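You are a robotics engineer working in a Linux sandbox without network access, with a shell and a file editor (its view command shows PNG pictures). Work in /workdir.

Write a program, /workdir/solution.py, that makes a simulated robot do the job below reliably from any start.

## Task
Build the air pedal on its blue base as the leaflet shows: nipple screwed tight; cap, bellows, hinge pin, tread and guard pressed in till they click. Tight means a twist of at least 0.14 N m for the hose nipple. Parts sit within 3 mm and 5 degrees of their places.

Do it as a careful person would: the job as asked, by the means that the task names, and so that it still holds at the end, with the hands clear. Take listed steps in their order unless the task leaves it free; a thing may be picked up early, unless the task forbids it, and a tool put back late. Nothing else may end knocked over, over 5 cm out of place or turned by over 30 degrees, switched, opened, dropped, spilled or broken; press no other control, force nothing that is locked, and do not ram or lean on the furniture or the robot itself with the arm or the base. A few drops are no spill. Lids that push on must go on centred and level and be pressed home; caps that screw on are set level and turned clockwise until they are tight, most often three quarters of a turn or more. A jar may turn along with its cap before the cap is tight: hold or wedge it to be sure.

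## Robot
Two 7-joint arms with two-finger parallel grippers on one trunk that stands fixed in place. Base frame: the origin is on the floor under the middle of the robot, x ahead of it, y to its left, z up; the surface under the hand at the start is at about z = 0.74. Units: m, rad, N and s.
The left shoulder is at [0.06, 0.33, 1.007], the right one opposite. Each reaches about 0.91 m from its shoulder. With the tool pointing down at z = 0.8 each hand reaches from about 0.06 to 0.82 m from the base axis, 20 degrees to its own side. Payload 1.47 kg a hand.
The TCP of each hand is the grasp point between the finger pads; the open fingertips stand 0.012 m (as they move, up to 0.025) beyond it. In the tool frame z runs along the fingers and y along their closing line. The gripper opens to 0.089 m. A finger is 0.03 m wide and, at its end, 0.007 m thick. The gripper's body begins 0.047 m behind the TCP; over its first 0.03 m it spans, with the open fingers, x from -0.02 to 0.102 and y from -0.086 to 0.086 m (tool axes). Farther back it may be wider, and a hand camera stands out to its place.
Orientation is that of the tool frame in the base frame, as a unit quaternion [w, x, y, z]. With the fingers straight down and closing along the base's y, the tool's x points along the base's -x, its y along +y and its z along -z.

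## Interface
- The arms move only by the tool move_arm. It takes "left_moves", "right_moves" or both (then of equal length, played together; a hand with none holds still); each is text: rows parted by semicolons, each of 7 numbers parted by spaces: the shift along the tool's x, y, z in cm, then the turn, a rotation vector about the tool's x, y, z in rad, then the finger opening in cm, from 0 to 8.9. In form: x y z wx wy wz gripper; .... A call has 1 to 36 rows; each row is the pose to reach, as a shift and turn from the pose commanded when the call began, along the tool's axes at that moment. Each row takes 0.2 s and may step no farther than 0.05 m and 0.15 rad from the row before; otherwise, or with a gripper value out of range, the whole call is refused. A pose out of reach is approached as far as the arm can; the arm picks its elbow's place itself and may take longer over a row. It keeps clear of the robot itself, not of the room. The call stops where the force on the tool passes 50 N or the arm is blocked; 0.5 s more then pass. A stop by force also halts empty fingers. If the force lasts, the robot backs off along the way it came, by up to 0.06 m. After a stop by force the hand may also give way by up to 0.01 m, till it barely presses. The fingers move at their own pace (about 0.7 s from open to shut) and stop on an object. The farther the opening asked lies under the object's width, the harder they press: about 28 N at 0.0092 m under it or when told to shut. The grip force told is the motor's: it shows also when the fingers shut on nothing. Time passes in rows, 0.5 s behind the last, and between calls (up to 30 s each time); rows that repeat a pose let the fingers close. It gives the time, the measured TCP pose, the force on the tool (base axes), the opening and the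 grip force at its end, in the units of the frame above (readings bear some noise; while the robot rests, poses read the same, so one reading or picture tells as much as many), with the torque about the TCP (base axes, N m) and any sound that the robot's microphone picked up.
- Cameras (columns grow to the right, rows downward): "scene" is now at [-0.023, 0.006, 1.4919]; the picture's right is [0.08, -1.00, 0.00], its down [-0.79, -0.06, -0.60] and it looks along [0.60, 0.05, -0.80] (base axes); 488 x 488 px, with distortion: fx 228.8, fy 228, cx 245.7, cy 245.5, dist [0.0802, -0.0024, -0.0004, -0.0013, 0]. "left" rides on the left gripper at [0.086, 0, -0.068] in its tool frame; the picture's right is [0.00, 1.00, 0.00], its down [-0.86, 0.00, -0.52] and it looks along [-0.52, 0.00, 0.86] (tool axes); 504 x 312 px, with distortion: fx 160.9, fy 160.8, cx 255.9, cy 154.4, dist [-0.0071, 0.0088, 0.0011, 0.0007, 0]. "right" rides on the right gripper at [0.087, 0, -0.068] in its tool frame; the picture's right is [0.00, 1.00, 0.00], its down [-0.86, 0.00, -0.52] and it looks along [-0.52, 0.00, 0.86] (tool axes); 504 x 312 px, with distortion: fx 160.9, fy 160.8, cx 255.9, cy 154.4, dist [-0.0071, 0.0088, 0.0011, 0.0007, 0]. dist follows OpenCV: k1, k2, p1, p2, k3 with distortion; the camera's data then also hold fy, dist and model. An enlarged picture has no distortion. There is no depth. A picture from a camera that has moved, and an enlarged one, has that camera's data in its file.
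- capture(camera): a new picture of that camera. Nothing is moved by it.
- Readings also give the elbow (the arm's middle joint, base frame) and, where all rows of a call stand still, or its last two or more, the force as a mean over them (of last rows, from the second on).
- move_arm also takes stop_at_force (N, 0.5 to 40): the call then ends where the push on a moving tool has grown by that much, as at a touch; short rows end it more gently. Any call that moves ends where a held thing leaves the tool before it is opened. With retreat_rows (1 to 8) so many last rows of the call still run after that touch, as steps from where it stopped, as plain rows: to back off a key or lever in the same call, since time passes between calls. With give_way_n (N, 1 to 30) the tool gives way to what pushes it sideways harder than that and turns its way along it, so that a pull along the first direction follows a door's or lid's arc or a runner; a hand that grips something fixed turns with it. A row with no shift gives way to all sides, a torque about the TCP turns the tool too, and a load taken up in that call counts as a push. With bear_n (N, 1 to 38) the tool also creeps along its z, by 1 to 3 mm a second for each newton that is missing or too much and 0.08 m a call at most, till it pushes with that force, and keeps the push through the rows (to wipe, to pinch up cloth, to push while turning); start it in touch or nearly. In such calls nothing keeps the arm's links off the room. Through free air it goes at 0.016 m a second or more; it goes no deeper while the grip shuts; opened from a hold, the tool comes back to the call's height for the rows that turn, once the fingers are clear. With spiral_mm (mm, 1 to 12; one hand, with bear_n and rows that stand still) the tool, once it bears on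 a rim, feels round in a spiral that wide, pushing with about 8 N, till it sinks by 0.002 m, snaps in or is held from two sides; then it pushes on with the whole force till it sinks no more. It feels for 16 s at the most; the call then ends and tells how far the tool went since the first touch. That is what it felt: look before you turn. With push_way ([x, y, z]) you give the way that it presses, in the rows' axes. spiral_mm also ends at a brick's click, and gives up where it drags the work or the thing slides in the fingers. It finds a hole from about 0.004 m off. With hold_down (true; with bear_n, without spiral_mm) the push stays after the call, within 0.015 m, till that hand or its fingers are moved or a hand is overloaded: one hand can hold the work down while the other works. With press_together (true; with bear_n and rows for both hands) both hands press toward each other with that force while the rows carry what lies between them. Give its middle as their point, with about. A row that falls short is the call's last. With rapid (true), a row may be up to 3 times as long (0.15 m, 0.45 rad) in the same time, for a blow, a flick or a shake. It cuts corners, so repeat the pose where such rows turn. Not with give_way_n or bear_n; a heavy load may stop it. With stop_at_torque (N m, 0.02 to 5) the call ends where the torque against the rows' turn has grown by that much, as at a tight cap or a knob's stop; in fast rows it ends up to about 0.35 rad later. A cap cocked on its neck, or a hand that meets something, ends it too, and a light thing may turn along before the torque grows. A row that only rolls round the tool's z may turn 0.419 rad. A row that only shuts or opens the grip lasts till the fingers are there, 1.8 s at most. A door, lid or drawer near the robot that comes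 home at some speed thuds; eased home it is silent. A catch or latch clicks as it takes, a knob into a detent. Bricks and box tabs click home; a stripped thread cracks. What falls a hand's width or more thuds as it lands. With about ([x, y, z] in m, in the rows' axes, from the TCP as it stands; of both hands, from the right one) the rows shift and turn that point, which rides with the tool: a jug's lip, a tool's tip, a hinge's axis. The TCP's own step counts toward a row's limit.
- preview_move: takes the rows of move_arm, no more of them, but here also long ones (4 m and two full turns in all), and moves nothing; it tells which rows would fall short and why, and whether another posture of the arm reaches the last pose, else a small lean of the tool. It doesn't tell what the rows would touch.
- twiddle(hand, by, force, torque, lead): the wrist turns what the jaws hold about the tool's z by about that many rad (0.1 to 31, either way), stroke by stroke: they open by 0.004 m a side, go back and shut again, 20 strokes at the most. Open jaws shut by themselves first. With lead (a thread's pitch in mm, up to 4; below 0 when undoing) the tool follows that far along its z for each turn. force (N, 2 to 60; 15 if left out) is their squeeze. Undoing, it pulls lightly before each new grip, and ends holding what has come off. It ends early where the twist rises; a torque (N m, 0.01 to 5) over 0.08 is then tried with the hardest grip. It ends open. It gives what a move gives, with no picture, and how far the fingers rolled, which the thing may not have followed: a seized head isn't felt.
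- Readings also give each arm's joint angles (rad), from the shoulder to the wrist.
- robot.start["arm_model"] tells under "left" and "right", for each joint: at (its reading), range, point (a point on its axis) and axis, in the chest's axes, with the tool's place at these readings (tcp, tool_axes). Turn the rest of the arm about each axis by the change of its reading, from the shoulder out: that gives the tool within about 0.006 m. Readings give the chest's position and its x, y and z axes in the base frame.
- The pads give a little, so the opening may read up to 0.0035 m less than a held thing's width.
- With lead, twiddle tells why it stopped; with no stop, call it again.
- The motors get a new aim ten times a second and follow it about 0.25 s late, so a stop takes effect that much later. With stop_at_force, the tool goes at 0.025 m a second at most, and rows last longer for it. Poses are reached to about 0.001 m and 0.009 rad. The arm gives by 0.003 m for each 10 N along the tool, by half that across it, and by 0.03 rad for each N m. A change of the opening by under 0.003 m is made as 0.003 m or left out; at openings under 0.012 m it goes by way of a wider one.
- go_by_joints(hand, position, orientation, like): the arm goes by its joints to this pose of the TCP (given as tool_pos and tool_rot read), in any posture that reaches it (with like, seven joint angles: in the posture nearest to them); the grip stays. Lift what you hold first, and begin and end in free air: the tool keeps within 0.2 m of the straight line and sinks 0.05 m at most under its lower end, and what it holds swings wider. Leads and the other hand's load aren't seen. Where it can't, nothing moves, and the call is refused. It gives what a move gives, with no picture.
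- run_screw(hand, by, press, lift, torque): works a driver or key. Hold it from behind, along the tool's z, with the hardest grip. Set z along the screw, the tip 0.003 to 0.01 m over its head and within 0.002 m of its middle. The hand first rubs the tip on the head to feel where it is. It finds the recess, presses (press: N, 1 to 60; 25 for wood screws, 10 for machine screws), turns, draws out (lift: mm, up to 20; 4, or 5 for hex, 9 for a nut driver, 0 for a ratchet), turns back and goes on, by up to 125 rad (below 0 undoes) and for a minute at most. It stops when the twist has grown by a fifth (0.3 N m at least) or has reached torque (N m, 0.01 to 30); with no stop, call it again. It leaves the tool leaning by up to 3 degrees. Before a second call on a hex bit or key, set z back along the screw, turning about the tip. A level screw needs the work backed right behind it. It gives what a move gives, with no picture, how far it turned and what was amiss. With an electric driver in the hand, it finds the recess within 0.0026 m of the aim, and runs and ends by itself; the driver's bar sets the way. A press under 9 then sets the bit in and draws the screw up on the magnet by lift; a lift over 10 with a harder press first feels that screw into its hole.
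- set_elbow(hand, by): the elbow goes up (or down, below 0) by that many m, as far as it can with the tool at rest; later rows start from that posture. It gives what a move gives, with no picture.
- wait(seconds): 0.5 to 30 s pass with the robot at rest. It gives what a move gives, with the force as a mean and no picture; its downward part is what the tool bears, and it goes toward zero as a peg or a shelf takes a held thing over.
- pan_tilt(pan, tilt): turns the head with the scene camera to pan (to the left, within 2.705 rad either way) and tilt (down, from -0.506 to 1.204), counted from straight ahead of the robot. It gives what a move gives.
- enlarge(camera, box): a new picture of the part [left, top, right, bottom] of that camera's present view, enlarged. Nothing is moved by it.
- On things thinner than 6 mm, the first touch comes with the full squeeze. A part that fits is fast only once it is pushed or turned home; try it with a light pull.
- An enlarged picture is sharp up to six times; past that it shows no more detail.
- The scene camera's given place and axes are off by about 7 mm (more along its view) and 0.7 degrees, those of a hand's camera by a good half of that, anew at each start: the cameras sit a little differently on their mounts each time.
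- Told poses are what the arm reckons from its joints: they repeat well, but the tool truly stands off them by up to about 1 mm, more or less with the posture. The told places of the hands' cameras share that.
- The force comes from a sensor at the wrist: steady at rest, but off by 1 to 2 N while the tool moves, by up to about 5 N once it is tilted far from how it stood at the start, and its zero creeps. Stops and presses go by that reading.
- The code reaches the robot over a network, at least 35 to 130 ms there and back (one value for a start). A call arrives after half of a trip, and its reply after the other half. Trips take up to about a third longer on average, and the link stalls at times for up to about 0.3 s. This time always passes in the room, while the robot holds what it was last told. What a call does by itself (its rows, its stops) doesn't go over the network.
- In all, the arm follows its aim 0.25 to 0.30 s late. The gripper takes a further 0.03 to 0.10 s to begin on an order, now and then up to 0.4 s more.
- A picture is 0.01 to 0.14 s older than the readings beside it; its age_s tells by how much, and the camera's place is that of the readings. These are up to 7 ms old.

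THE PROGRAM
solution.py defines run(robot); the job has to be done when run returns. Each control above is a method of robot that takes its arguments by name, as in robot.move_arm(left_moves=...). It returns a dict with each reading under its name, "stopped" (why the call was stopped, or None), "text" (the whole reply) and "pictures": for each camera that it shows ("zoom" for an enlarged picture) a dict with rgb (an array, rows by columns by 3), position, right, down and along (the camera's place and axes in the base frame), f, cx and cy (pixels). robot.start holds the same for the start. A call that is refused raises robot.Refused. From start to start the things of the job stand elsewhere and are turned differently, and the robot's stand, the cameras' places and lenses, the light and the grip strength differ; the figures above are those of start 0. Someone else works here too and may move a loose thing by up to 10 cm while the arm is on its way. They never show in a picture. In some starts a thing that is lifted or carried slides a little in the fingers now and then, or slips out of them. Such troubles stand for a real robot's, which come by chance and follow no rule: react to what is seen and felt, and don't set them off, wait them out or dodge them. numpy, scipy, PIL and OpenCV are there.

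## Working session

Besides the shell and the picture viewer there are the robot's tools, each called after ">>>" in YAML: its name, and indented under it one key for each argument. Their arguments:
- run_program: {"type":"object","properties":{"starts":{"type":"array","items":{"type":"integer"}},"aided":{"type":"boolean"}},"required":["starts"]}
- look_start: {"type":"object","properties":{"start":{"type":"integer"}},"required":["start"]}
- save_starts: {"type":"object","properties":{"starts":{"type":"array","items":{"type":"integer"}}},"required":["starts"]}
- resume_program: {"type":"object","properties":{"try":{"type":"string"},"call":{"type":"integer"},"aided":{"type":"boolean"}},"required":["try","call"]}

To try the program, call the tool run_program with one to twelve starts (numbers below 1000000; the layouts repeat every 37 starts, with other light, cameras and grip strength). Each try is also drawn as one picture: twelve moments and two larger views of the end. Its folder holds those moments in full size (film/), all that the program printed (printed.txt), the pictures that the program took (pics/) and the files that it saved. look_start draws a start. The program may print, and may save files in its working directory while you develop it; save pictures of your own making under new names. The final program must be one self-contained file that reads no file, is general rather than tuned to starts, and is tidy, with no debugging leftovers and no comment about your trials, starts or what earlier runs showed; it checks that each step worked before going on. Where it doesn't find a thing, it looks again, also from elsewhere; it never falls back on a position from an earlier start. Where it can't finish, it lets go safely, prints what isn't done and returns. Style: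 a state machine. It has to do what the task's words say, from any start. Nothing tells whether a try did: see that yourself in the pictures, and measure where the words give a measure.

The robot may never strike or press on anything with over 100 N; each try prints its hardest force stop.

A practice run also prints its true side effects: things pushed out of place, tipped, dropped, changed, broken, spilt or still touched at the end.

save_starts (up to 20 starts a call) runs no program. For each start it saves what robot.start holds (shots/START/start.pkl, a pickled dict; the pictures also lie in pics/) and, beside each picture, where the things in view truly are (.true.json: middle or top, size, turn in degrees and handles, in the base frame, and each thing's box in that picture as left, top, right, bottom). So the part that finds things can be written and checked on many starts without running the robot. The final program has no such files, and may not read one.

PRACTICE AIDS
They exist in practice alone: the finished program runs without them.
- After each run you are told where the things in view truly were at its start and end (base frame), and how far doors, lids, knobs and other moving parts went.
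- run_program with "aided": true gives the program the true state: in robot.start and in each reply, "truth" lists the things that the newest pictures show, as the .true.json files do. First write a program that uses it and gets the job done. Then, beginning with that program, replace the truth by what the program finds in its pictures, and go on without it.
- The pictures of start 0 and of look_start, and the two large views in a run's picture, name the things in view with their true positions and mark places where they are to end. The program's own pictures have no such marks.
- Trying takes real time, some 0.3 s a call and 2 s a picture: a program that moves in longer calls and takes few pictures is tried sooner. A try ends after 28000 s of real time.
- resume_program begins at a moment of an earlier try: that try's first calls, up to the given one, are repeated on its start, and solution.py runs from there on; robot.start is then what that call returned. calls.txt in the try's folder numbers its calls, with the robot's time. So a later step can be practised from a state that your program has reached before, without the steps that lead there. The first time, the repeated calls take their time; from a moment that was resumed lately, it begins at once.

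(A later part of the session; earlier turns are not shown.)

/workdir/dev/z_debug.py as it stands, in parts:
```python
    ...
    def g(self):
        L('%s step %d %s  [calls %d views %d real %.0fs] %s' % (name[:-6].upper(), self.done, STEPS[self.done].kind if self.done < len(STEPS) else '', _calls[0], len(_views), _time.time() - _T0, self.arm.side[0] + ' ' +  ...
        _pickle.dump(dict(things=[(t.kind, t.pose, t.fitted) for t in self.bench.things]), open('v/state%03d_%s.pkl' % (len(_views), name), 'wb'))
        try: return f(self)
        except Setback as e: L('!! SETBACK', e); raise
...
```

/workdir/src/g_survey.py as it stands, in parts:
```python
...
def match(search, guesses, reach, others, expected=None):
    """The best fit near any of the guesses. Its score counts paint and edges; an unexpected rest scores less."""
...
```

>>> run_program:
  starts: [100028,100036,100037,100038,100039,100040,100041,100042,100043,100044,100045,100046]
  aided: true

```text
start 100028: the program ran to its end; ended at 703 s after 546 calls; force stops 0; side effects: none; picture: runs/053_start100028/film.png
truly, at the start (base frame, m): return spring middle [0.475, -0.091, 0.755], turned 62.0 degrees; return spring middle [0.582, -0.068, 0.755], turned 112.0 degrees; pedal treadle middle [0.661, 0.204, 0.753], turned 26.0 degrees; hose nipple middle [0.608, -0.305, 0.752], turned -98.0 degrees; dust cap middle [0.686, -0.066, 0.747], turned -85.0 degrees; air bellows middle [0.491, 0.161, 0.755], turned -75.0 degrees; hinge pin middle [0.659, -0.161, 0.757], turned -81.0 degrees; ribbed tread middle [0.438, 0.277, 0.757], turned 136.0 degrees; toe guard middle [0.698, 0.368, 0.765], turned -174.0 degrees; tread rest middle [0.484, 0.272, 0.748], turned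 -68.0 degrees; pedal base middle [0.594, 0.05, 0.763], turned -90.0 degrees; pedal parts board middle [0.689, -0.172, 0.75], turned -91.0 degrees; shaft cap middle [0.532, 0.514, 0.756], turned -90.0 degrees
truly, at the end (base frame, m): return spring middle [0.609, 0.063, 0.766], turned 151.0 degrees; return spring middle [0.609, 0.038, 0.766], turned 90.0 degrees; pedal treadle middle [0.571, 0.052, 0.772], turned -91.0 degrees; hose nipple middle [0.673, 0.05, 0.772], turned -127.0 degrees; dust cap middle [0.673, 0.05, 0.785], turned 137.0 degrees; air bellows middle [0.565, 0.051, 0.766], turned 81.0 degrees; hinge pin middle [0.52, 0.045, 0.772], turned -174.0 degrees; ribbed tread middle [0.578, 0.052, 0.787], turned 89.0 degrees; toe guard middle [0.62, 0.051, 0.799], turned 89.0 degrees; belt pulley middle [0.403, 0.555, 0.749], turned -90.0 degrees; carbon brush middle [0.47, 0.591, 0.756], turned -95.0 degrees; shaft cap middle [0.532, 0.514, 0.756], turned -90.0 degrees; green spade terminal middle [0.509, -0.536, 0.743], turned -180.0 degrees; cooling fan middle [0.405, 0.65, 0.746], turned -90.0 degrees; shaft collar middle [0.532, 0.568, 0.756], turned -90.0 degrees; bearing board middle [0.5, 0.595, 0.75], turned -90.0 degrees
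fitted: the nipple
fitted: the cap
fitted: the bellows
fitted: the spring
fitted: the spring
fitted: the treadle
fitted: the pin
fitted: the tread
fitted: the guard
The air pedal is built.

start 100036: the program ran to its end; ended at 733 s after 550 calls; force stops 0; side effects: none; picture: runs/053_start100036/film.png
truly, at the start (base frame, m): return spring middle [0.523, -0.104, 0.755], turned 42.0 degrees; return spring middle [0.46, -0.002, 0.755], turned 83.0 degrees; pedal treadle middle [0.686, 0.133, 0.753], turned -111.0 degrees; hose nipple middle [0.621, -0.354, 0.752], turned -5.0 degrees; dust cap middle [0.423, 0.021, 0.747], turned -151.0 degrees; air bellows middle [0.421, 0.318, 0.755], turned -46.0 degrees; hinge pin middle [0.634, -0.183, 0.757], turned -63.0 degrees; ribbed tread middle [0.407, 0.137, 0.746], turned -165.0 degrees; toe guard middle [0.793, 0.269, 0.765], turned 152.0 degrees; tread rest middle [0.59, 0.235, 0.748], turned -90.0 degrees; pedal parts board middle [0.666, -0.185, 0.75], turned -74.0 degrees; pedal base middle [0.644, 0.0, 0.763], turned -90.0 degrees
truly, at the end (base frame, m): return spring middle [0.658, 0.014, 0.766], turned 119.0 degrees; return spring middle [0.657, -0.012, 0.766], turned -119.0 degrees; pedal treadle middle [0.62, 0.003, 0.772], turned -92.0 degrees; hose nipple middle [0.722, -0.001, 0.772], turned -148.0 degrees; dust cap middle [0.722, -0.001, 0.785], turned 132.0 degrees; air bellows middle [0.614, 0.003, 0.766], turned 178.0 degrees; hinge pin middle [0.569, -0.003, 0.772], turned -179.0 degrees; ribbed tread middle [0.627, 0.003, 0.787], turned 88.0 degrees; toe guard middle [0.669, 0.001, 0.799], turned 88.0 degrees; belt pulley middle [0.453, 0.505, 0.749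], turned -90.0 degrees; cooling fan middle [0.455, 0.6, 0.746], turned -90.0 degrees; carbon brush middle [0.52, 0.541, 0.756], turned -95.0 degrees; carbon brush middle [0.52, 0.614, 0.756], turned -85.0 degrees; bearing board middle [0.55, 0.545, 0.75], turned -90.0 degrees; shaft cap middle [0.582, 0.464, 0.756], turned -90.0 degrees; shaft collar middle [0.582, 0.518, 0.756], turned -90.0 degrees
fitted: the nipple
fitted: the cap
fitted: the bellows
fitted: the spring
fitted: the spring
fitted: the treadle
fitted: the pin
fitted: the tread
fitted: the guard
The air pedal is built.

start 100037: the program ran to its end; ended at 769 s after 566 calls; force stops 0; side effects: none; picture: runs/053_start100037/film.png
truly, at the start (base frame, m): return spring middle [0.481, -0.197, 0.755], turned 151.0 degrees; return spring middle [0.496, -0.283, 0.755], turned 164.0 degrees; pedal treadle middle [0.622, 0.145, 0.753], turned -75.0 degrees; hose nipple middle [0.57, -0.417, 0.752], turned -149.0 degrees; dust cap middle [0.468, -0.236, 0.747], turned 49.0 degrees; air bellows middle [0.399, -0.084, 0.755], turned -89.0 degrees; hinge pin middle [0.638, -0.261, 0.757], turned -69.0 degrees; ribbed tread middle [0.386, 0.117, 0.759], turned 135.0 degrees; toe guard middle [0.765, 0.261, 0.765], turned -173.0 degrees; tread rest middle [0.414, 0.105, 0.748], turned -104.0 degrees; shaft cap middle [0.532, 0.414, 0.756], turned -90.0 degrees; pedal base middle [0.594, -0.05, 0.763], turned -90.0 degrees; motor armature middle [0.66, 0.43, 0.854], turned -90.0 degrees; belt pulley middle [0.403, 0.455, 0.749], turned -90.0 degrees; shaft collar middle [0.532, 0.468, 0.756], turned -90.0 degrees; carbon brush middle [0.47, 0.491, 0.756], turned -95.0 degrees
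truly, at the end (base frame, m): return spring middle [0.608, -0.037, 0.766], turned -120.0 degrees; return spring middle [0.608, -0.063, 0.766], turned 140.0 degrees; pedal treadle middle [0.571, -0.048, 0.772], turned -91.0 degrees; hose nipple middle [0.673, -0.05, 0.772], turned -159.0 degrees; dust cap middle [0.673, -0.05, 0.785], turned -67.0 degrees; air bellows middle [0.565, -0.048, 0.766], turned -158.0 degrees; hinge pin middle [0.52, -0.054, 0.772], turned -15.0 degrees; ribbed tread middle [0.578, -0.048, 0.787], turned 89.0 degrees; toe guard middle [0.62, -0.049, 0.799], turned 89.0 degrees; belt pulley middle [0.403, 0.455, 0.749], turned -90.0 degrees; cooling fan middle [0.405, 0.55, 0.746], turned -90.0 degrees; carbon brush middle [0.47, 0.491, 0.756], turned -95.0 degrees; carbon brush middle [0.47, 0.564, 0.756], turned -85.0 degrees; bearing board middle [0.5, 0.495, 0.75], turned -90.0 degrees; shaft collar middle [0.532, 0.468, 0.756], turned -90.0 degrees; ball bearing middle [0.532, 0.522, 0.759], turned -90.0 degrees
fitted: the nipple
fitted: the cap
fitted: the bellows
fitted: the spring
fitted: the spring
fitted: the treadle
fitted: the pin
fitted: the tread
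fitted: the guard
The air pedal is built.

start 100038: the program ran to its end; ended at 739 s after 555 calls; force stops 0; side effects: none; picture: runs/053_start100038/film.png
truly, at the start (base frame, m): return spring middle [0.743, -0.294, 0.755], turned -52.0 degrees; return spring middle [0.711, -0.138, 0.755], turned 155.0 degrees; pedal treadle middle [0.65, 0.057, 0.753], turned -91.0 degrees; hose nipple middle [0.636, -0.392, 0.752], turned 52.0 degrees; dust cap middle [0.507, -0.151, 0.747], turned 30.0 degrees; air bellows middle [0.407, -0.186, 0.755], turned 17.0 degrees; hinge pin middle [0.62, -0.262, 0.757], turned -74.0 degrees; ribbed tread middle [0.521, 0.083, 0.746], turned 41.0 degrees; toe guard middle [0.698, 0.204, 0.765], turned -50.0 degrees; pedal parts board middle [0.651, -0.27, 0.75], turned -85.0 degrees; tread rest middle [0.54, 0.185, 0.748], turned -90.0 degrees; pedal base middle [0.594, -0.05, 0.763], turned -90.0 degrees; bench motor cord middle [0.751, -0.459, 0.753]; green motor wire middle [0.576, -0.559, 0.748]; black motor wire middle [0.598, -0.575, 0.75]; white motor wire middle [0.619, -0.591, 0.753]
truly, at the end (base frame, m): return spring middle [0.608, -0.035, 0.766], turned -9.0 degrees; pedal treadle middle [0.57, -0.047, 0.772], turned -92.0 degrees; hose nipple middle [0.672, -0.051, 0.772], turned -143.0 degrees; dust cap middle [0.672, -0.051, 0.785], turned 89.0 degrees; air bellows middle [0.564, -0.048, 0.766], turned -50.0 degrees; hinge pin middle [0.519, -0.054, 0.772], turned -20.0 degrees; ribbed tread middle [0.577, -0.047, 0.787], turned 88.0 degrees; toe guard middle [0.619, -0.049, 0.799], turned 88.0 degrees; belt pulley middle [0.403, 0.455, 0.749], turned -90.0 degrees;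 cooling fan middle [0.405, 0.55, 0.746], turned -90.0 degrees; carbon brush middle [0.47, 0.491, 0.756], turned -95.0 degrees; carbon brush middle [0.47, 0.564, 0.756], turned -85.0 degrees; bearing board middle [0.5, 0.495, 0.75], turned -90.0 degrees; shaft collar middle [0.532, 0.468, 0.756], turned -90.0 degrees; ball bearing middle [0.532, 0.522, 0.759], turned -90.0 degrees; shaft cap middle [0.532, 0.414, 0.756], turned -90.0 degrees
fitted: the nipple
fitted: the cap
fitted: the bellows
fitted: the spring
fitted: the spring
TAKE: the treadle has been moved
fitted: the treadle
fitted: the pin
fitted: the tread
fitted: the guard
The air pedal is built.

start 100039: the program ran to its end; ended at 636 s after 501 calls; force stops 0; side effects: none; picture: runs/053_start100039/film.png
truly, at the start (base frame, m): return spring middle [0.401, -0.23, 0.755], turned 44.0 degrees; return spring middle [0.729, -0.1, 0.755], turned 161.0 degrees; pedal treadle middle [0.726, 0.405, 0.753], turned 111.0 degrees; hose nipple middle [0.563, -0.253, 0.752], turned 103.0 degrees; dust cap middle [0.504, -0.136, 0.747], turned -65.0 degrees; air bellows middle [0.449, -0.091, 0.755], turned -110.0 degrees; hinge pin middle [0.612, -0.106, 0.757], turned -81.0 degrees; ribbed tread middle [0.412, 0.066, 0.746], turned 7.0 degrees; toe guard middle [0.503, 0.447, 0.765], turned -28.0 degrees; tread rest middle [0.54, 0.335, 0.748], turned -90.0 degrees; pedal base middle [0.594, 0.1, 0.763], turned -90.0 degrees; shaft cap middle [0.532, 0.564, 0.756], turned -90.0 degrees; motor armature middle [0.66, 0.58, 0.854], turned -90.0 degrees; pedal parts board middle [0.642, -0.118, 0.75], turned -91.0 degrees; belt pulley middle [0.403, 0.605, 0.749], turned -90.0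 degrees; shaft collar middle [0.532, 0.618, 0.756], turned -90.0 degrees
truly, at the end (base frame, m): return spring middle [0.609, 0.088, 0.766], turned 115.0 degrees; pedal treadle middle [0.572, 0.102, 0.772], turned -91.0 degrees; hose nipple middle [0.674, 0.101, 0.772], turned 142.0 degrees; dust cap middle [0.674, 0.1, 0.786], turned 88.0 degrees; air bellows middle [0.566, 0.102, 0.766], turned -44.0 degrees; hinge pin middle [0.521, 0.096, 0.772], turned -26.0 degrees; ribbed tread middle [0.578, 0.102, 0.787], turned 89.0 degrees; toe guard middle [0.621, 0.101, 0.799], turned 89.0 degrees; belt pulley middle [0.403, 0.605, 0.749], turned -90.0 degrees; green spade terminal middle [0.509, -0.486, 0.743], turned -180.0 degrees; carbon brush middle [0.47, 0.641, 0.756], turned -95.0 degrees; shaft cap middle [0.532, 0.564, 0.756], turned -90.0 degrees; black spade terminal middle [0.549, -0.486, 0.743], turned -180.0 degrees; shaft collar middle [0.532, 0.618, 0.756], turned -90.0 degrees; cooling fan middle [0.405, 0.7, 0.746], turned -90.0 degrees; bearing board middle [0.5, 0.645, 0.75], turned -90.0 degrees
fitted: the nipple
fitted: the cap
fitted: the bellows
fitted: the spring
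fitted: the spring
fitted: the treadle
fitted: the pin
fitted: the tread
fitted: the guard
The air pedal is built.

start 100040: the program ran to its end; ended at 739 s after 528 calls; force stops 0; side effects: none; picture: runs/053_start100040/film.png
truly, at the start (base frame, m): return spring middle [0.473, -0.212, 0.755], turned 123.0 degrees; return spring middle [0.521, -0.312, 0.755], turned 156.0 degrees; pedal treadle middle [0.67, 0.109, 0.753], turned -55.0 degrees; hose nipple middle [0.561, -0.173, 0.752], turned 173.0 degrees; dust cap middle [0.577, -0.224, 0.747], turned -131.0 degrees; air bellows middle [0.526, 0.074, 0.755], turned -60.0 degrees; hinge pin middle [0.659, -0.292, 0.757], turned -69.0 degrees; ribbed tread middle [0.378, 0.194, 0.752], turned 177.0 degrees; toe guard middle [0.673, 0.259, 0.765], turned -25.0 degrees; tread rest middle [0.411, 0.127, 0.748], turned -111.0 degrees; pedal parts board middle [0.691, -0.297, 0.75], turned -80.0 degrees; motor armature middle [0.66, 0.43, 0.854], turned -90.0 degrees; shaft cap middle [0.532, 0.414, 0.756], turned -90.0 degrees; green motor wire middle [0.576, -0.559, 0.748]; bench motor cord middle [0.751, -0.459, 0.753]; black motor wire middle [0.598, -0.575, 0.75]
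truly, at the end (base frame, m): return spring middle [0.609, -0.035, 0.766], turned -148.0 degrees; pedal treadle middle [0.571, -0.047, 0.772], turned -91.0 degrees; hose nipple middle [0.673, -0.049, 0.772], turned 157.0 degrees; dust cap middle [0.673, -0.049, 0.785], turned 145.0 degrees; air bellows middle [0.565, -0.047, 0.766], turned 97.0 degrees; hinge pin middle [0.52, -0.053, 0.772], turned -6.0 degrees; ribbed tread middle [0.578, -0.047, 0.787], turned 89.0 degrees; toe guard middle [0.62, -0.048, 0.799], turned 89.0 degrees; belt pulley middle [0.403, 0.455, 0.749], turned -90.0 degrees; cooling fan middle [0.405, 0.55, 0.746], turned -90.0 degrees; carbon brush middle [0.47, 0.491, 0.756], turned -95.0 degrees; carbon brush middle [0.47, 0.564, 0.756], turned -85.0 degrees; bearing board middle [0.5, 0.495, 0.75], turned -90.0 degrees; shaft collar middle [0.532, 0.468, 0.756], turned -90.0 degrees; ball bearing middle [0.532, 0.522, 0.759], turned -90.0 degrees; shaft cap middle [0.532, 0.414, 0.756], turned -90.0 degrees
fitted: the nipple
fitted: the cap
fitted: the bellows
fitted: the spring
fitted: the spring
fitted: the treadle
fitted: the pin
fitted: the tread
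fitted: the guard
The air pedal is built.

start 100041: the program ran to its end; ended at 776 s after 557 calls; force stops 0; side effects: none; picture: runs/053_start100041/film.png
truly, at the start (base frame, m): return spring middle [0.704, 0.039, 0.755], turned 176.0 degrees; return spring middle [0.562, -0.33, 0.755], turned -141.0 degrees; pedal treadle middle [0.721, 0.096, 0.753], turned -94.0 degrees; hose nipple middle [0.577, -0.276, 0.752], turned -32.0 degrees; dust cap middle [0.515, -0.336, 0.747], turned -114.0 degrees; air bellows middle [0.523, 0.057, 0.755], turned -70.0 degrees; hinge pin middle [0.684, -0.24, 0.757], turned -48.0 degrees; ribbed tread middle [0.792, -0.003, 0.746], turned -180.0 degrees; toe guard middle [0.764, 0.215, 0.765], turned -10.0 degrees; tread rest middle [0.59, 0.185, 0.748], turned -90.0 degrees; pedal parts board middle [0.716, -0.234, 0.75], turned -58.0 degrees; pedal base middle [0.644, -0.05, 0.763], turned -90.0 degrees; green motor wire middle [0.626, -0.559, 0.748]; black motor wire middle [0.648, -0.575, 0.75]; bench motor cord middle [0.801, -0.459, 0.753]; white motor wire middle [0.669, -0.59, 0.753]
truly, at the end (base frame, m): return spring middle [0.658, -0.06, 0.766], turned -164.0 degrees; return spring middle [0.659, -0.035, 0.766], turned -97.0 degrees; pedal treadle middle [0.621, -0.045, 0.772], turned -92.0 degrees; hose nipple middle [0.723, -0.049, 0.772], turned -160.0 degrees; dust cap middle [0.723, -0.049, 0.785], turned 144.0 degrees; air bellows middle [0.615, -0.046, 0.766], turned -73.0 degrees; hinge pin middle [0.569, -0.051, 0.772], turned -178.0 degrees; ribbed tread middle [0.627, -0.045, 0.787], turned -92.0 degrees; toe guard middle [0.67, -0.048, 0.799], turned 88.0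 degrees; belt pulley middle [0.453, 0.455, 0.749], turned -90.0 degrees; cooling fan middle [0.455, 0.55, 0.746], turned -90.0 degrees; carbon brush middle [0.52, 0.491, 0.756], turned -95.0 degrees; carbon brush middle [0.52, 0.564, 0.756], turned -85.0 degrees; bearing board middle [0.55, 0.495, 0.75], turned -90.0 degrees; shaft collar middle [0.582, 0.468, 0.756], turned -90.0 degrees; ball bearing middle [0.582, 0.522, 0.759], turned -90.0 degrees
fitted: the nipple
fitted: the cap
fitted: the bellows
fitted: the spring
fitted: the spring
fitted: the treadle
fitted: the pin
fitted: the tread
fitted: the guard
The air pedal is built.

start 100042: the program ran to its end; ended at 722 s after 559 calls; force stops 0; side effects: none; picture: runs/053_start100042/film.png
truly, at the start (base frame, m): return spring middle [0.832, -0.147, 0.755], turned 141.0 degrees; return spring middle [0.739, -0.283, 0.755], turned -22.0 degrees; pedal treadle middle [0.744, 0.146, 0.753], turned 82.0 degrees; hose nipple middle [0.626, -0.298, 0.752], turned 146.0 degrees; dust cap middle [0.58, -0.275, 0.747], turned -91.0 degrees; air bellows middle [0.549, -0.07, 0.755], turned -14.0 degrees; hinge pin middle [0.696, -0.152, 0.757], turned -90.0 degrees; ribbed tread middle [0.536, 0.127, 0.746], turned 19.0 degrees; toe guard middle [0.784, 0.277, 0.765], turned -75.0 degrees; tread rest middle [0.64, 0.235, 0.748], turned -90.0 degrees; shaft cap middle [0.632, 0.464, 0.756], turned -90.0 degrees; belt pulley middle [0.503, 0.505, 0.749], turned -90.0 degrees; pedal base middle [0.694, 0.0, 0.763], turned -90.0 degrees; carbon brush middle [0.57, 0.541, 0.756], turned -95.0 degrees; shaft collar middle [0.632, 0.518, 0.756], turned -90.0 degrees; motor armature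 middle [0.76, 0.48, 0.854], turned -90.0 degrees
truly, at the end (base frame, m): return spring middle [0.709, -0.013, 0.766], turned -41.0 degrees; return spring middle [0.709, 0.014, 0.766], turned 21.0 degrees; pedal treadle middle [0.672, 0.001, 0.772], turned -91.0 degrees; hose nipple middle [0.774, 0.0, 0.772], turned -157.0 degrees; dust cap middle [0.774, 0.0, 0.785], turned 134.0 degrees; air bellows middle [0.666, 0.002, 0.766], turned 164.0 degrees; hinge pin middle [0.62, -0.004, 0.772], turned -179.0 degrees; ribbed tread middle [0.678, 0.001, 0.787], turned -91.0 degrees; toe guard middle [0.721, 0.001, 0.799], turned 89.0 degrees; belt pulley middle [0.503, 0.505, 0.749], turned -90.0 degrees; cooling fan middle [0.505, 0.6, 0.746], turned -90.0 degrees; carbon brush middle [0.57, 0.541, 0.756], turned -95.0 degrees; carbon brush middle [0.57, 0.614, 0.756], turned -85.0 degrees; bearing board middle [0.6, 0.545, 0.75], turned -90.0 degrees; shaft cap middle [0.632, 0.464, 0.756], turned -90.0 degrees; shaft collar middle [0.632, 0.518, 0.756], turned -90.0 degrees
fitted: the nipple
fitted: the cap
fitted: the bellows
fitted: the spring
TAKE: the spring has been moved
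fitted: the spring
fitted: the treadle
fitted: the pin
fitted: the tread
fitted: the guard
The air pedal is built.

start 100043: the program ran to its end; ended at 866 s after 697 calls; force stops 0; side effects: none; picture: runs/053_start100043/film.png
truly, at the start (base frame, m): return spring middle [0.719, -0.164, 0.755], turned 4.0 degrees; return spring middle [0.514, -0.018, 0.755], turned -124.0 degrees; pedal treadle middle [0.689, 0.086, 0.753], turned -85.0 degrees; hose nipple middle [0.561, -0.161, 0.752], turned 171.0 degrees; dust cap middle [0.77, -0.152, 0.747], turned -119.0 degrees; air bellows middle [0.487, 0.062, 0.755], turned -140.0 degrees; hinge pin middle [0.683, -0.296, 0.757], turned -75.0 degrees; ribbed tread middle [0.565, 0.248, 0.749], turned 57.0 degrees; toe guard middle [0.738, 0.217, 0.765], turned -67.0 degrees; tread rest middle [0.59, 0.185, 0.748], turned -90.0 degrees; pedal base middle [0.644, -0.05, 0.763], turned -90.0 degrees; shaft cap middle [0.582, 0.414, 0.756], turned -90.0 degrees; belt pulley middle [0.453, 0.455, 0.749], turned -90.0 degrees
truly, at the end (base frame, m): return spring middle [0.658, -0.062, 0.766], turned -87.0 degrees; return spring middle [0.659, -0.035, 0.766], turned 147.0 degrees; pedal treadle middle [0.621, -0.046, 0.772], turned -91.0 degrees; hose nipple middle [0.723, -0.05, 0.772], turned 156.0 degrees; dust cap middle [0.723, -0.05, 0.785], turned 31.0 degrees; air bellows middle [0.615, -0.047, 0.766], turned 14.0 degrees; hinge pin middle [0.57, -0.053, 0.772], turned -180.0 degrees; ribbed tread middle [0.628, -0.046, 0.787], turned -91.0 degrees; toe guard middle [0.67, -0.048, 0.799], turned 89.0 degrees; belt pulley middle [0.453, 0.455, 0.749], turned -90.0 degrees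; cooling fan middle [0.455, 0.55, 0.746], turned -90.0 degrees; carbon brush middle [0.52, 0.491, 0.756], turned -95.0 degrees; carbon brush middle [0.52, 0.564, 0.756], turned -85.0 degrees; bearing board middle [0.55, 0.495, 0.75], turned -90.0 degrees; shaft collar middle [0.582, 0.468, 0.756], turned -90.0 degrees; ball bearing middle [0.582, 0.522, 0.759], turned -90.0 degrees
fitted: the nipple
TAKE: the cap has slipped out
SEAT: the left arm was stopped: stopped in row 6 (left hand): the held thing left the tool; the commanded pose is now the measured one
fitted: the cap
fitted: the bellows
fitted: the spring
fitted: the spring
fitted: the treadle
fitted: the pin
fitted: the tread
fitted: the guard
The air pedal is built.

start 100044: the program ran to its end; ended at 898 s after 680 calls; force stops 0; side effects: none; picture: runs/053_start100044/film.png
truly, at the start (base frame, m): return spring middle [0.784, -0.266, 0.755], turned -158.0 degrees; return spring middle [0.728, 0.119, 0.755], turned -149.0 degrees; pedal treadle middle [0.667, 0.189, 0.753], turned 97.0 degrees; hose nipple middle [0.681, -0.142, 0.761], turned 151.0 degrees; dust cap middle [0.404, -0.065, 0.747], turned -54.0 degrees; air bellows middle [0.413, 0.063, 0.755], turned 22.0 degrees; hinge pin middle [0.613, -0.125, 0.757], turned -87.0 degrees; ribbed tread middle [0.381, 0.251, 0.746], turned 170.0 degrees; toe guard middle [0.682, 0.335, 0.765], turned 133.0 degrees; tread rest middle [0.54, 0.285, 0.748], turned -90.0 degrees; pedal base middle [0.594, 0.05, 0.763], turned -90.0 degrees; shaft cap middle [0.532, 0.514, 0.756], turned -90.0 degrees; motor armature middle [0.66, 0.53, 0.854], turned -90.0 degrees; pedal parts board middle [0.645, -0.129, 0.75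], turned -76.0 degrees; belt pulley middle [0.403, 0.555, 0.749], turned -90.0 degrees; shaft collar middle [0.532, 0.568, 0.756], turned -90.0 degrees
truly, at the end (base frame, m): return spring middle [0.608, 0.04, 0.766], turned 65.0 degrees; return spring middle [0.609, 0.065, 0.766], turned -84.0 degrees; pedal treadle middle [0.572, 0.053, 0.772], turned -91.0 degrees; hose nipple middle [0.674, 0.051, 0.772], turned 63.0 degrees; dust cap middle [0.674, 0.051, 0.785], turned -139.0 degrees; air bellows middle [0.566, 0.053, 0.766], turned 178.0 degrees; hinge pin middle [0.521, 0.047, 0.772], turned 180.0 degrees; ribbed tread middle [0.578, 0.052, 0.787], turned 88.0 degrees; toe guard middle [0.621, 0.052, 0.799], turned 89.0 degrees; belt pulley middle [0.403, 0.555, 0.749], turned -90.0 degrees; carbon brush middle [0.47, 0.591, 0.756], turned -95.0 degrees; shaft cap middle [0.532, 0.514, 0.756], turned -90.0 degrees; green spade terminal middle [0.509, -0.536, 0.743], turned -180.0 degrees; cooling fan middle [0.405, 0.65, 0.746], turned -90.0 degrees; bearing board middle [0.5, 0.595, 0.75], turned -90.0 degrees; shaft collar middle [0.532, 0.568, 0.756], turned -90.0 degrees
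SEAT: the nipple does not go in
SEAT: the left arm was stopped: stopped (left hand): the held thing left the tool; the commanded pose is now the measured one
fitted: the nipple
fitted: the cap
fitted: the bellows
fitted: the spring
fitted: the spring
TAKE: the treadle has slipped out
fitted: the treadle
fitted: the pin
fitted: the tread
fitted: the guard
The air pedal is built.

start 100045: the program ran to its end; ended at 743 s after 540 calls; force stops 0; side effects: none; picture: runs/053_start100045/film.png
truly, at the start (base frame, m): return spring middle [0.393, -0.107, 0.755], turned -169.0 degrees; return spring middle [0.468, -0.268, 0.755], turned 109.0 degrees; pedal treadle middle [0.402, 0.123, 0.753], turned 146.0 degrees; hose nipple middle [0.508, -0.174, 0.752], turned 123.0 degrees; dust cap middle [0.7, -0.319, 0.747], turned 142.0 degrees; air bellows middle [0.766, 0.319, 0.755], turned -22.0 degrees; hinge pin middle [0.562, -0.165, 0.757], turned -104.0 degrees; ribbed tread middle [0.571, 0.162, 0.746], turned -100.0 degrees; toe guard middle [0.707, 0.21, 0.765], turned 19.0 degrees; tread rest middle [0.54, 0.235, 0.748], turned -90.0 degrees; pedal base middle [0.594, 0.0, 0.763], turned -90.0 degrees; pedal parts board middle [0.585, -0.187, 0.75], turned -114.0 degrees; green motor wire middle [0.576, -0.509, 0.748]
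truly, at the end (base frame, m): return spring middle [0.609, 0.015, 0.766], turned 100.0 degrees; return spring middle [0.609, -0.012, 0.766], turned 85.0 degrees; pedal treadle middle [0.571, 0.003, 0.772], turned -91.0 degrees; hose nipple middle [0.673, 0.0, 0.772], turned -136.0 degrees; dust cap middle [0.673, 0.0, 0.785], turned -173.0 degrees; air bellows middle [0.565, 0.002, 0.766], turned -69.0 degrees; hinge pin middle [0.52, -0.004, 0.772], turned -154.0 degrees; ribbed tread middle [0.578, 0.002, 0.787], turned 89.0 degrees; toe guard middle [0.62, 0.001, 0.799], turned 89.0 degrees; belt pulley middle [0.403, 0.505, 0.749], turned -90.0 degrees; carbon brush middle [0.47, 0.541, 0.756], turned -95.0 degrees; cooling fan middle [0.405, 0.6, 0.746], turned -90.0 degrees; bearing board middle [0.5, 0.545, 0.75], turned -90.0 degrees; shaft cap middle [0.532, 0.464, 0.756], turned -90.0 degrees; carbon brush middle [0.47, 0.614, 0.756], turned -85.0 degrees; shaft collar middle [0.532, 0.518, 0.756], turned -90.0 degrees
fitted: the nipple
fitted: the cap
fitted: the bellows
fitted: the spring
fitted: the spring
fitted: the treadle
fitted: the pin
fitted: the tread
fitted: the guard
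The air pedal is built.

start 100046: the program ran to its end; ended at 723 s after 538 calls; force stops 0; side effects: none; picture: runs/053_start100046/film.png
truly, at the start (base frame, m): return spring middle [0.555, -0.233, 0.755], turned 96.0 degrees; return spring middle [0.492, -0.128, 0.755], turned 92.0 degrees; pedal treadle middle [0.739, 0.168, 0.753], turned -98.0 degrees; hose nipple middle [0.481, -0.079, 0.752], turned -56.0 degrees; dust cap middle [0.717, -0.052, 0.747], turned -112.0 degrees; air bellows middle [0.504, 0.346, 0.755], turned -45.0 degrees; hinge pin middle [0.715, -0.155, 0.757], turned -101.0 degrees; ribbed tread middle [0.453, 0.197, 0.759], turned -68.0 degrees; toe guard middle [0.726, 0.325, 0.765], turned -129.0 degrees; tread rest middle [0.485, 0.206, 0.748], turned -101.0 degrees; pedal base middle [0.644, 0.05, 0.763], turned -90.0 degrees; pedal parts board middle [0.739, -0.176, 0.75], turned -112.0 degrees; green motor wire middle [0.626, -0.459, 0.748]; shaft cap middle [0.582, 0.514, 0.756], turned -90.0 degrees; belt pulley middle [0.453, 0.555, 0.749], turned -90.0 degrees
truly, at the end (base frame, m): return spring middle [0.659, 0.038, 0.766], turned 72.0 degrees; return spring middle [0.659, 0.064, 0.766], turned -179.0 degrees; pedal treadle middle [0.622, 0.053, 0.772], turned -91.0 degrees; hose nipple middle [0.724, 0.05, 0.772], turned -137.0 degrees; dust cap middle [0.724, 0.05, 0.785], turned -102.0 degrees; air bellows middle [0.616, 0.053, 0.766], turned 21.0 degrees; hinge pin middle [0.571, 0.047, 0.772], turned -180.0 degrees; ribbed tread middle [0.628, 0.053, 0.787], turned -91.0 degrees; toe guard middle [0.671, 0.051, 0.799], turned 89.0 degrees; belt pulley middle [0.453, 0.555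, 0.749], turned -90.0 degrees; carbon brush middle [0.52, 0.591, 0.756], turned -95.0 degrees; cooling fan middle [0.455, 0.65, 0.746], turned -90.0 degrees; green spade terminal middle [0.559, -0.536, 0.743], turned -180.0 degrees; shaft cap middle [0.582, 0.514, 0.756], turned -90.0 degrees; bearing board middle [0.55, 0.595, 0.75], turned -90.0 degrees; shaft collar middle [0.582, 0.568, 0.756], turned -90.0 degrees
fitted: the nipple
fitted: the cap
fitted: the bellows
fitted: the spring
fitted: the spring
fitted: the treadle
fitted: the pin
fitted: the tread
fitted: the guard
The air pedal is built.
```

```bash
cd /workdir; for s in 100038 100042; do echo == $s; grep -v '^      t:' runs/053_start$s/log.txt | grep -v 'true base' | grep -B7 -A1 'has been moved' | cut -c1-140; done; echo == 100044; grep -v '^      t:' runs/053_start100044/log.txt | grep -v 'true base' | awk '/^TAKE step 0/{f=1} f{print; n++} /does not go in/{exit}' | cut -c1-130
```

```text
== 100038
   base v64 scene [0.80] at [593.6 -50.0 740.0] 0.0 moved [0.6 -0.2 0.5][0.1 -0.1 0.1]
TAKE step 5 treadle  [calls 254 views 66 real 728s] l tilt 0 yaw 89 camv
   plan treadle left cost 0.13 w 58 tilt 0 yaw 179 camv 
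    ~ true treadle [650.0 57.0 753.0] yaw -91.0 tilt 0 mine [651.4 58.2 753.0]
   seek v66 left treadle 1.00 at [649.1 57.5 753.1] moved [-2.2 -0.8 0.1][-0.1 -0.3 -0.2]
    ~ true treadle [714.0 58.0 753.0] yaw -91.0 tilt 0 mine [649.1 57.5 753.1]
   refine v67 take_state treadle 0.23 [1.4 1.2 0.0][-0.0 0.0 0.5]
!! SETBACK the treadle has been moved
RECOVER step 5 treadle  [calls 259 views 68 real 741s] l tilt 0 yaw 179 camv
== 100042
   plan spring left cost 0.78 w 17 tilt 28 yaw 180 camv 
    ~ true spring [480.0 271.0 755.0] yaw -175.0 tilt 0 mine [480.0 270.0 754.8]
    ~ true spring [708.0 12.0 766.0] yaw 23.0 tilt 0 mine [480.0 270.0 754.8]
   seek v58 left spring 1.13 at [480.2 269.5 754.7] moved [0.2 -0.5 -0.0][-0.0 0.0 0.0]
    ~ true spring [462.0 184.0 755.0] yaw -175.0 tilt 0 mine [480.2 269.5 754.7]
    ~ true spring [708.0 12.0 766.0] yaw 23.0 tilt 0 mine [480.2 269.5 754.7]
   refine v59 take_state spring 0.01 [-0.3 -0.4 0.0][-0.0 -0.0 0.0]
!! SETBACK the spring has been moved
RECOVER step 4 spring  [calls 233 views 60 real 667s] l tilt 28 yaw 179 camv
== 100044
TAKE step 0 nipple  [calls 18 views 26 real 170s] l tilt 0 yaw 90 camv
   plan nipple right cost 1.62 w 35 tilt 14 yaw -60 cam^ stopover [472.6 175.7 752.2]
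    ~ true nipple [681.0 -142.0 761.0] yaw 151.0 tilt 90 mine [679.4 -142.1 761.1]
   seek v26 right nipple 0.99 at [681.2 -141.1 761.5] moved [1.8 1.0 0.4][-0.0 0.0 5.7]
    ~ true nipple [681.0 -142.0 761.0] yaw 151.0 tilt 90 mine [681.2 -141.1 761.5]
   refine v27 take_state nipple 0.84 [-0.0 -0.0 0.1][-0.0 0.0 -0.1]
   refine v27 take_state nipple 0.84 [-0.0 0.0 0.2][-0.0 0.0 -0.0]
PUT_DOWN step 0 nipple  [calls 26 views 28 real 205s] r tilt 13 yaw -54 cam^
   push depth 20.0 limit 2 -> went 5.0 side [0.3 0.2 0.0] force 3.3 clicks 0
TAKE step 0 nipple  [calls 37 views 28 real 230s] r tilt 8 yaw 120 camv
   plan nipple left cost 0.76 w 24 tilt 34 yaw -150 camv 
    ~ true nipple [481.0 179.0 752.0] yaw -59.0 tilt 90 mine [480.0 180.0 752.2]
   seek v28 left nipple 1.00 at [480.8 179.9 752.2] moved [0.8 -0.1 -0.0][-0.0 0.0 0.8]
    ~ true nipple [481.0 179.0 752.0] yaw -59.0 tilt 90 mine [480.8 179.9 752.2]
   refine v29 take_state nipple 0.74 [0.0 -0.1 0.0][-0.0 0.0 0.3]
   refine v29 take_state nipple 0.80 [0.0 -0.0 0.0][-0.0 0.0 -0.0]
SEAT step 0 nipple  [calls 47 views 30 real 256s] l tilt 34 yaw -149 camv
    ~ true nipple [674.0 50.0 815.0] yaw -102.0 tilt 1 mine [673.9 50.1 819.4]
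   load v30 nipple 0.57/0.60 in tool [0.1 -0.3 0.5][-0.0 -0.0 -0.0]
   base v30 left [0.81] at [594.6 51.0 739.4] 0.1 moved [-0.0 -0.0 -0.5][-0.1 0.0 0.6]
    ~ true nipple [673.0 51.0 781.0] yaw -102.0 tilt 2 mine [673.1 51.5 785.0]
   load v31 nipple 0.56/0.64 in tool [-0.2 0.2 -0.6][0.0 -0.2 0.0]
   base v31 left [0.81] at [594.4 50.6 739.5] 0.2 moved [-0.2 -0.3 0.1][-0.0 0.0 0.1]
   push depth 22.0 limit 4 -> went 5.4 side [-0.5 -0.8 0.0] force 5.2 clicks 0
   short 8.6 off [-0.6 -0.8 -0.0][-0.2 0.1 -0.0]
   short 8.6 off [-0.6 -0.7 -0.0][-0.2 0.1 -0.0]
    ~ true nipple [673.0 50.0 781.0] yaw -102.0 tilt 0 mine [672.5 50.3 784.7]
   load v32 nipple 0.56/0.60 in tool [0.1 0.1 0.2][0.0 0.2 0.0]
   base v32 left [0.80] at [594.4 50.9 739.6] 0.2 moved [-0.0 0.3 0.1][0.0 -0.0 0.0]
   push depth 22.0 limit 4 -> went 5.7 side [0.0 -0.7 0.0] force 4.7 clicks 0
   short 8.4 off [-0.3 -0.7 -0.0][0.2 0.0 0.0]
   short 8.4 off [-0.3 -0.7 -0.0][0.3 0.1 0.0]
    ~ true nipple [673.0 51.0 781.0] yaw -102.0 tilt 0 mine [673.1 50.5 785.1]
   load v33 nipple 0.56/0.56 in tool [-0.1 -0.2 -0.0][0.0 -0.0 0.0]
   base v33 left [0.79] at [594.5 50.9 739.5] 0.3 moved [0.1 0.0 -0.1][-0.0 0.0 0.1]
   push depth 22.0 limit 4 -> went 1.3 side [0.1 -0.3 0.0] force 5.2 clicks 0
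   short 13.5 off [1.1 1.3 -0.0][0.1 -0.5 0.0]
   short 13.5 off [1.2 1.4 -0.0][-0.0 -0.2 0.0]
    ~ true nipple [675.0 53.0 780.0] yaw -102.0 tilt 0 mine [674.7 52.8 784.6]
   load v34 nipple 0.56/0.56 in tool [-0.0 -0.0 -0.0][-0.0 -0.1 -0.0]
   base v34 left [0.81] at [594.5 51.1 739.6] 0.4 moved [0.0 0.2 0.1][-0.0 0.0 0.1]
   push depth 22.0 limit 4 -> went 6.1 side [0.6 0.2 0.0] force 4.7 clicks 0
   short 8.6 off [-0.9 -1.3 -0.0][0.0 -0.2 0.0]
   short 8.6 off [-0.9 -1.3 -0.0][0.1 -0.2 0.0]
    ~ true nipple [673.0 51.0 780.0] yaw -102.0 tilt 0 mine [672.2 50.7 784.2]
   load v35 nipple 0.50/0.55 in tool [-0.1 -0.1 -0.2][0.0 0.0 0.0]
   base v35 left [0.81] at [594.1 50.8 739.7] 0.3 moved [-0.4 -0.3 0.1][0.0 -0.0 -0.2]
   push depth 22.0 limit 4 -> went 1.4 side [-0.1 -0.1 0.0] force 5.4 clicks 0
   short 13.2 off [1.3 -1.7 -0.0][0.0 -0.4 0.0]
   short 12.9 off [1.1 -1.6 -0.0][-0.1 -0.1 0.0]
    ~ true nipple [675.0 50.0 781.0] yaw -102.0 tilt 0 mine [674.2 49.7 785.0]
   load v36 nipple 0.58/0.60 in tool [0.1 -0.1 0.1][-0.0 -0.1 -0.0]
   base v36 left [0.80] at [594.4 50.9 739.6] 0.2 moved [0.2 0.1 -0.1][-0.0 -0.0 -0.0]
   push depth 22.0 limit 4 -> went 2.4 side [0.3 -0.6 0.0] force 4.1 clicks 0
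   short 11.9 off [-0.9 0.2 -0.0][0.1 -0.0 0.0]
   short 11.9 off [-1.0 0.2 -0.0][0.2 0.1 -0.0]
    ~ true nipple [673.0 52.0 781.0] yaw -102.0 tilt 0 mine [672.1 52.0 784.9]
   load v37 nipple 0.60/0.63 in tool [-0.1 0.1 -0.2][0.0 -0.0 0.0]
   base v37 left [0.82] at [594.4 50.8 739.5] 0.3 moved [0.1 -0.1 -0.1][0.0 0.0 0.1]
   push depth 22.0 limit 4 -> went 0.4 side [0.0 -0.2 0.0] force 4.2 clicks 0
   short 13.6 off [2.6 1.9 -0.0][0.3 -0.0 0.0]
   short 13.6 off [2.7 2.0 -0.0][0.2 0.1 -0.0]
    ~ true nipple [677.0 53.0 781.0] yaw -102.0 tilt 0 mine [676.0 53.2 784.6]
   load v38 nipple 0.48/0.51 in tool [0.2 0.3 0.1][-0.0 0.2 -0.0]
   base v38 left [0.79] at [594.4 50.9 739.4] 0.3 moved [0.0 0.1 -0.1][-0.0 0.0 -0.0]
   push depth 22.0 limit 4 -> went 1.7 side [0.8 0.6 0.0] force 4.2 clicks 0
   short 12.3 off [-1.7 -1.3 -0.0][0.1 -0.4 0.0]
   short 12.4 off [-1.7 -1.2 -0.0][-0.2 -0.1 0.0]
    ~ true nipple [672.0 50.0 780.0] yaw -102.0 tilt 0 mine [671.3 50.0 783.9]
   load v39 nipple 0.51/0.51 in tool [-0.1 -0.1 -0.0][-0.0 -0.1 -0.0]
   base v39 left [0.82] at [594.4 50.6 739.7] 0.3 moved [-0.0 -0.3 0.3][0.0 -0.0 0.0]
   push depth 22.0 limit 4 -> went 2.8 side [-0.4 -0.3 0.0] force 4.2 clicks 0
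   short 11.9 off [0.1 -0.3 -0.0][-0.1 -0.2 0.0]
   short 11.0 off [-0.5 -0.3 -0.0][-0.1 0.1 -0.0]
    ~ true nipple [674.0 51.0 782.0] yaw -102.0 tilt 0 mine [673.3 50.8 786.2]
   load v40 nipple 0.58/0.61 in tool [0.1 -0.1 0.0][0.0 -0.1 0.0]
   base v40 left [0.79] at [594.5 50.7 739.6] 0.3 moved [0.1 0.1 -0.1][-0.0 -0.0 -0.0]
!! SETBACK the nipple does not go in
```

```bash
cd /workdir; cat > /tmp/zoff.py <<'EOF'
import glob,re,collections,numpy as np
out=collections.defaultdict(list)
for d in sorted(glob.glob('/workdir/runs/05[13]_*')):
    L=open(d+'/log.txt').read().splitlines()
    state=None; plan=None; cur=None
    for l in L:
        m=re.match(r'(\w+) step \d+ (\w+)',l)
        if m:
            state,kind=m.groups()
            cur=None
            if state=='SEAT': cur=dict(s=d[-3:],plan=plan,dz=None,shorts=[]); out[kind].append(cur)
        m=re.match(r'\s+plan \w+ (\w+) cost \S+ w (\d+) tilt (\d+)',l)
        if m: plan=m.group(1)[0]+m.group(3)
        if cur is not None:
            m=re.match(r'\s+~ true %s \[(.*?)\].*mine \[(.*?)\]'%kind,l)
            if m and not cur['shorts']:
                a,b=(np.array(g.split(),float) for g in m.groups())
                if np.linalg.norm(a-b)<12: cur['dz']=(b-a)[2]
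            m=re.match(r'\s+short (\S+)',l)
            if m and (not cur['shorts'] or prev.startswith('   push')): cur['shorts'].append(float(m.group(1)))
        if not l.startswith('      t:'): prev=l
for k,v in out.items():
    print(k,' | '.join('%s %s %s'%(c['plan'],'%.1f'%c['dz'] if c['dz'] is not None else '-',','.join('%.1f'%s for s in c['shorts'])) for c in v)); print()
EOF
python3 /tmp/zoff.py
```

```text
nipple r33 1.3 9.4,8.6,10.3,5.7 | r34 0.4 5.2 | l51 -0.1 4.1 | r34 0.3 4.4 | r34 2.8 6.6,6.2 | r34 2.1 5.6 | l34 0.1 3.7 | r33 2.8 6.7,12.2,11.5,6.9,7.3,10.8,12.0,10.3,6.7 | r34 0.1 4.6 | r52 1.4 8.3,10.4,10.3,8.4,10.3,10.0,9.9,5.2 | l52 1.0 4.3 | r52 0.3 9.5,9.8,9.9,8.4,10.1,9.8,9.7,5.0 | r33 2.3 9.7,6.1 | r34 -1.8 2.5 | r34 0.8 4.6 | r34 0.0 7.7,4.5 | l34 -0.1 4.6 | l33 0.0 4.6 | r33 -0.7 6.9,3.8 | r33 1.3 5.2 | l34 0.0 7.8,8.8,8.9,4.3 | l34 4.0 8.6,8.4,13.5,8.6,13.2,11.9,13.6,12.3,11.9 | l33 -  | r33 1.0 8.8,4.8 | l52 0.0 7.9,4.1 | r33 0.1 5.5

cap l52 0.0 1.3 | r52 0.5 1.6 | l52 0.3 1.8 | l52 1.7 1.6 | l52 0.0 1.8 | l52 0.0 1.8 | l51 1.3 1.4 | l52 0.9 1.4 | r59 -0.2 0.8 | r51 0.3 1.8 | r51 -0.5 2.2 | l52 1.2 1.9 | l44 -0.1 1.7 | l52 0.7 1.9 | r60 0.2 1.8 | l52 0.6 1.8 | l43 0.1 1.5 | l52 0.5 1.7 | l52 0.0 1.4 | l52 0.7 1.3 | l52 -  | l52 0.6 1.5 | l52 0.4 2.0 | l52 0.3 1.6 | l52 0.7 1.6

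bellows r14 0.8 6.9,2.0 | r0 -0.9 6.7,6.5,1.1 | l0 -0.8 1.4 | l28 -0.6 7.0,1.6 | l0 -0.3 0.9 | l0 -1.0 5.9,1.0 | l0 -0.8 1.5 | l0 -0.8 6.1,1.0 | l0 -0.1 6.8,5.9,0.9 | r0 -0.1 1.4 | l0 0.7  | l0 -0.1 1.3 | l0 -0.9 1.3 | l0 -0.8 1.6 | l0 -0.5 6.3,6.3,0.9 | l0 0.3 1.2 | l0 -1.0 1.1 | l0 -1.2 1.0 | l0 -0.3 1.3 | l0 0.0 1.7 | l0 -0.9 6.4,6.6,5.9,7.2,6.2,6.7,7.0,9.3,1.5 | l0 -1.2 0.9 | l14 -0.7 1.4 | l0 -0.7 6.1,1.2

spring l14 1.4 14.7,0.9 | r28 1.0 0.2 | l13 0.0 0.5 | l28 1.2 1.2 | l13 0.6 0.9 | r27 1.3 2.0 | l14 0.3 1.1 | l13 0.7 1.4 | l13 1.8 2.2 | l13 3.0 3.1 | l13 1.5 1.5 | l28 0.9 1.6 | l14 1.1 1.5 | l27 0.4 0.6 | l13 1.0 1.1 | l28 0.9 1.2 | r13 0.1 0.7 | r14 0.1 0.0 | l13 -2.0 -1.2 | l27 0.6 0.6 | l13 0.1 1.1 | r28 -0.7 -0.4 | l13 1.0 0.9 | l27 0.8 0.9 | l14 1.6 1.7 | l13 0.5 0.6 | l14 0.8 1.6 | l27 -0.4 -0.1 | l14 0.8 1.3 | l28 1.1 1.3 | r14 0.3 0.9 | r27 0.3 1.5 | l13 0.1 1.0 | l27 0.5 1.4 | l14 0.1 0.9 | l28 0.9 1.3 | r14 0.4 1.0 | l28 1.6 1.7 | r14 0.7 0.0 | l28 0.4 -0.1 | l14 0.2 0.5 | r28 -0.4 1.0 | l13 0.7 1.2 | r14 1.5 1.4 | l13 0.6 0.4 | l28 0.5 1.1 | l13 1.3 0.8 | l28 1.2 1.1

treadle l0 0.0 0.1 | l0 0.4 0.1 | l0 0.3 0.8 | r0 0.5 0.3 | l0 -0.1 0.4 | l0 0.2 0.1 | l0 0.2 -0.2 | l0 0.8 1.2 | l0 0.3 -0.2 | l0 -0.6 0.1 | l0 0.2 0.5 | l0 -0.1 0.3 | l0 -0.2 0.1 | l0 0.8 0.5 | l0 -0.4 -0.1 | l13 0.5 0.3 | l0 0.3 0.1 | l0 0.1 -0.1 | l0 -0.3 -0.5 | l0 0.0 0.1 | l0 -0.1 -0.0 | l14 0.2 0.4 | l0 0.1 0.3 | l0 1.0 0.7

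pin r0 0.8 2.2 | r0 1.2 1.4 | r0 0.6 1.5 | r0 0.1 1.5 | r0 0.4 2.2 | r0 1.0 1.0 | r0 0.0 2.0 | r2 0.6 1.8 | r0 -0.2 1.5 | r0 0.1 0.6 | r0 -0.1 0.5 | r0 -0.5 2.5 | r0 0.2 0.7 | r0 0.4 1.7 | r0 1.6 77.2,-0.2 | r0 0.1 2.3 | r0 0.0 0.3 | r0 0.8 -0.0 | r0 0.5 1.6 | r0 0.1 2.1 | r0 1.0 1.8 | r0 0.4 1.6 | r0 0.6 1.7

tread l0 -1.8 0.2 | l14 -1.9 -0.4 | l14 -2.2 0.3 | l0 -2.4 1.2 | l0 -2.0  | l3 -2.1 1.0 | l5 -3.4 0.7 | l13 -2.6 0.8 | l14 -2.4 0.6 | l17 -2.7 0.5 | l0 -2.3 0.6 | l26 -2.9 0.3 | l3 -1.8 0.1 | l14 -3.0 0.6 | l4 -1.8 0.1 | l3 -2.3 0.1 | l7 -1.8 0.7 | l13 -2.0 0.5 | l0 -2.2 0.8 | l13 -1.0 1.5 | r13 -2.0 0.6 | r13 -2.2 2.1 | l13 -2.2 0.2

guard l46 -0.4 0.1 | l46 0.1 1.0 | l46 0.7 0.9 | l46 -1.1 0.3 | l46 -1.2 0.5 | l45 -0.3 -0.1 | l46 -0.4 8.8,8.7,8.5,0.4 | l13 0.2 1.2 | l45 0.5 0.9 | l46 -0.1 0.4 | l20 0.4 0.6 | l46 -0.3 0.6 | l46 0.2 0.7 | l46 -0.1 0.5 | l46 0.6 1.0 | l46 -0.2 0.3 | l46 0.6 0.7 | l45 -0.6 0.2 | l46 0.1 0.8 | l46 -0.1 0.4 | l19 -0.8 0.9 | l19 -1.4 0.3 | l46 0.6 1.5
```

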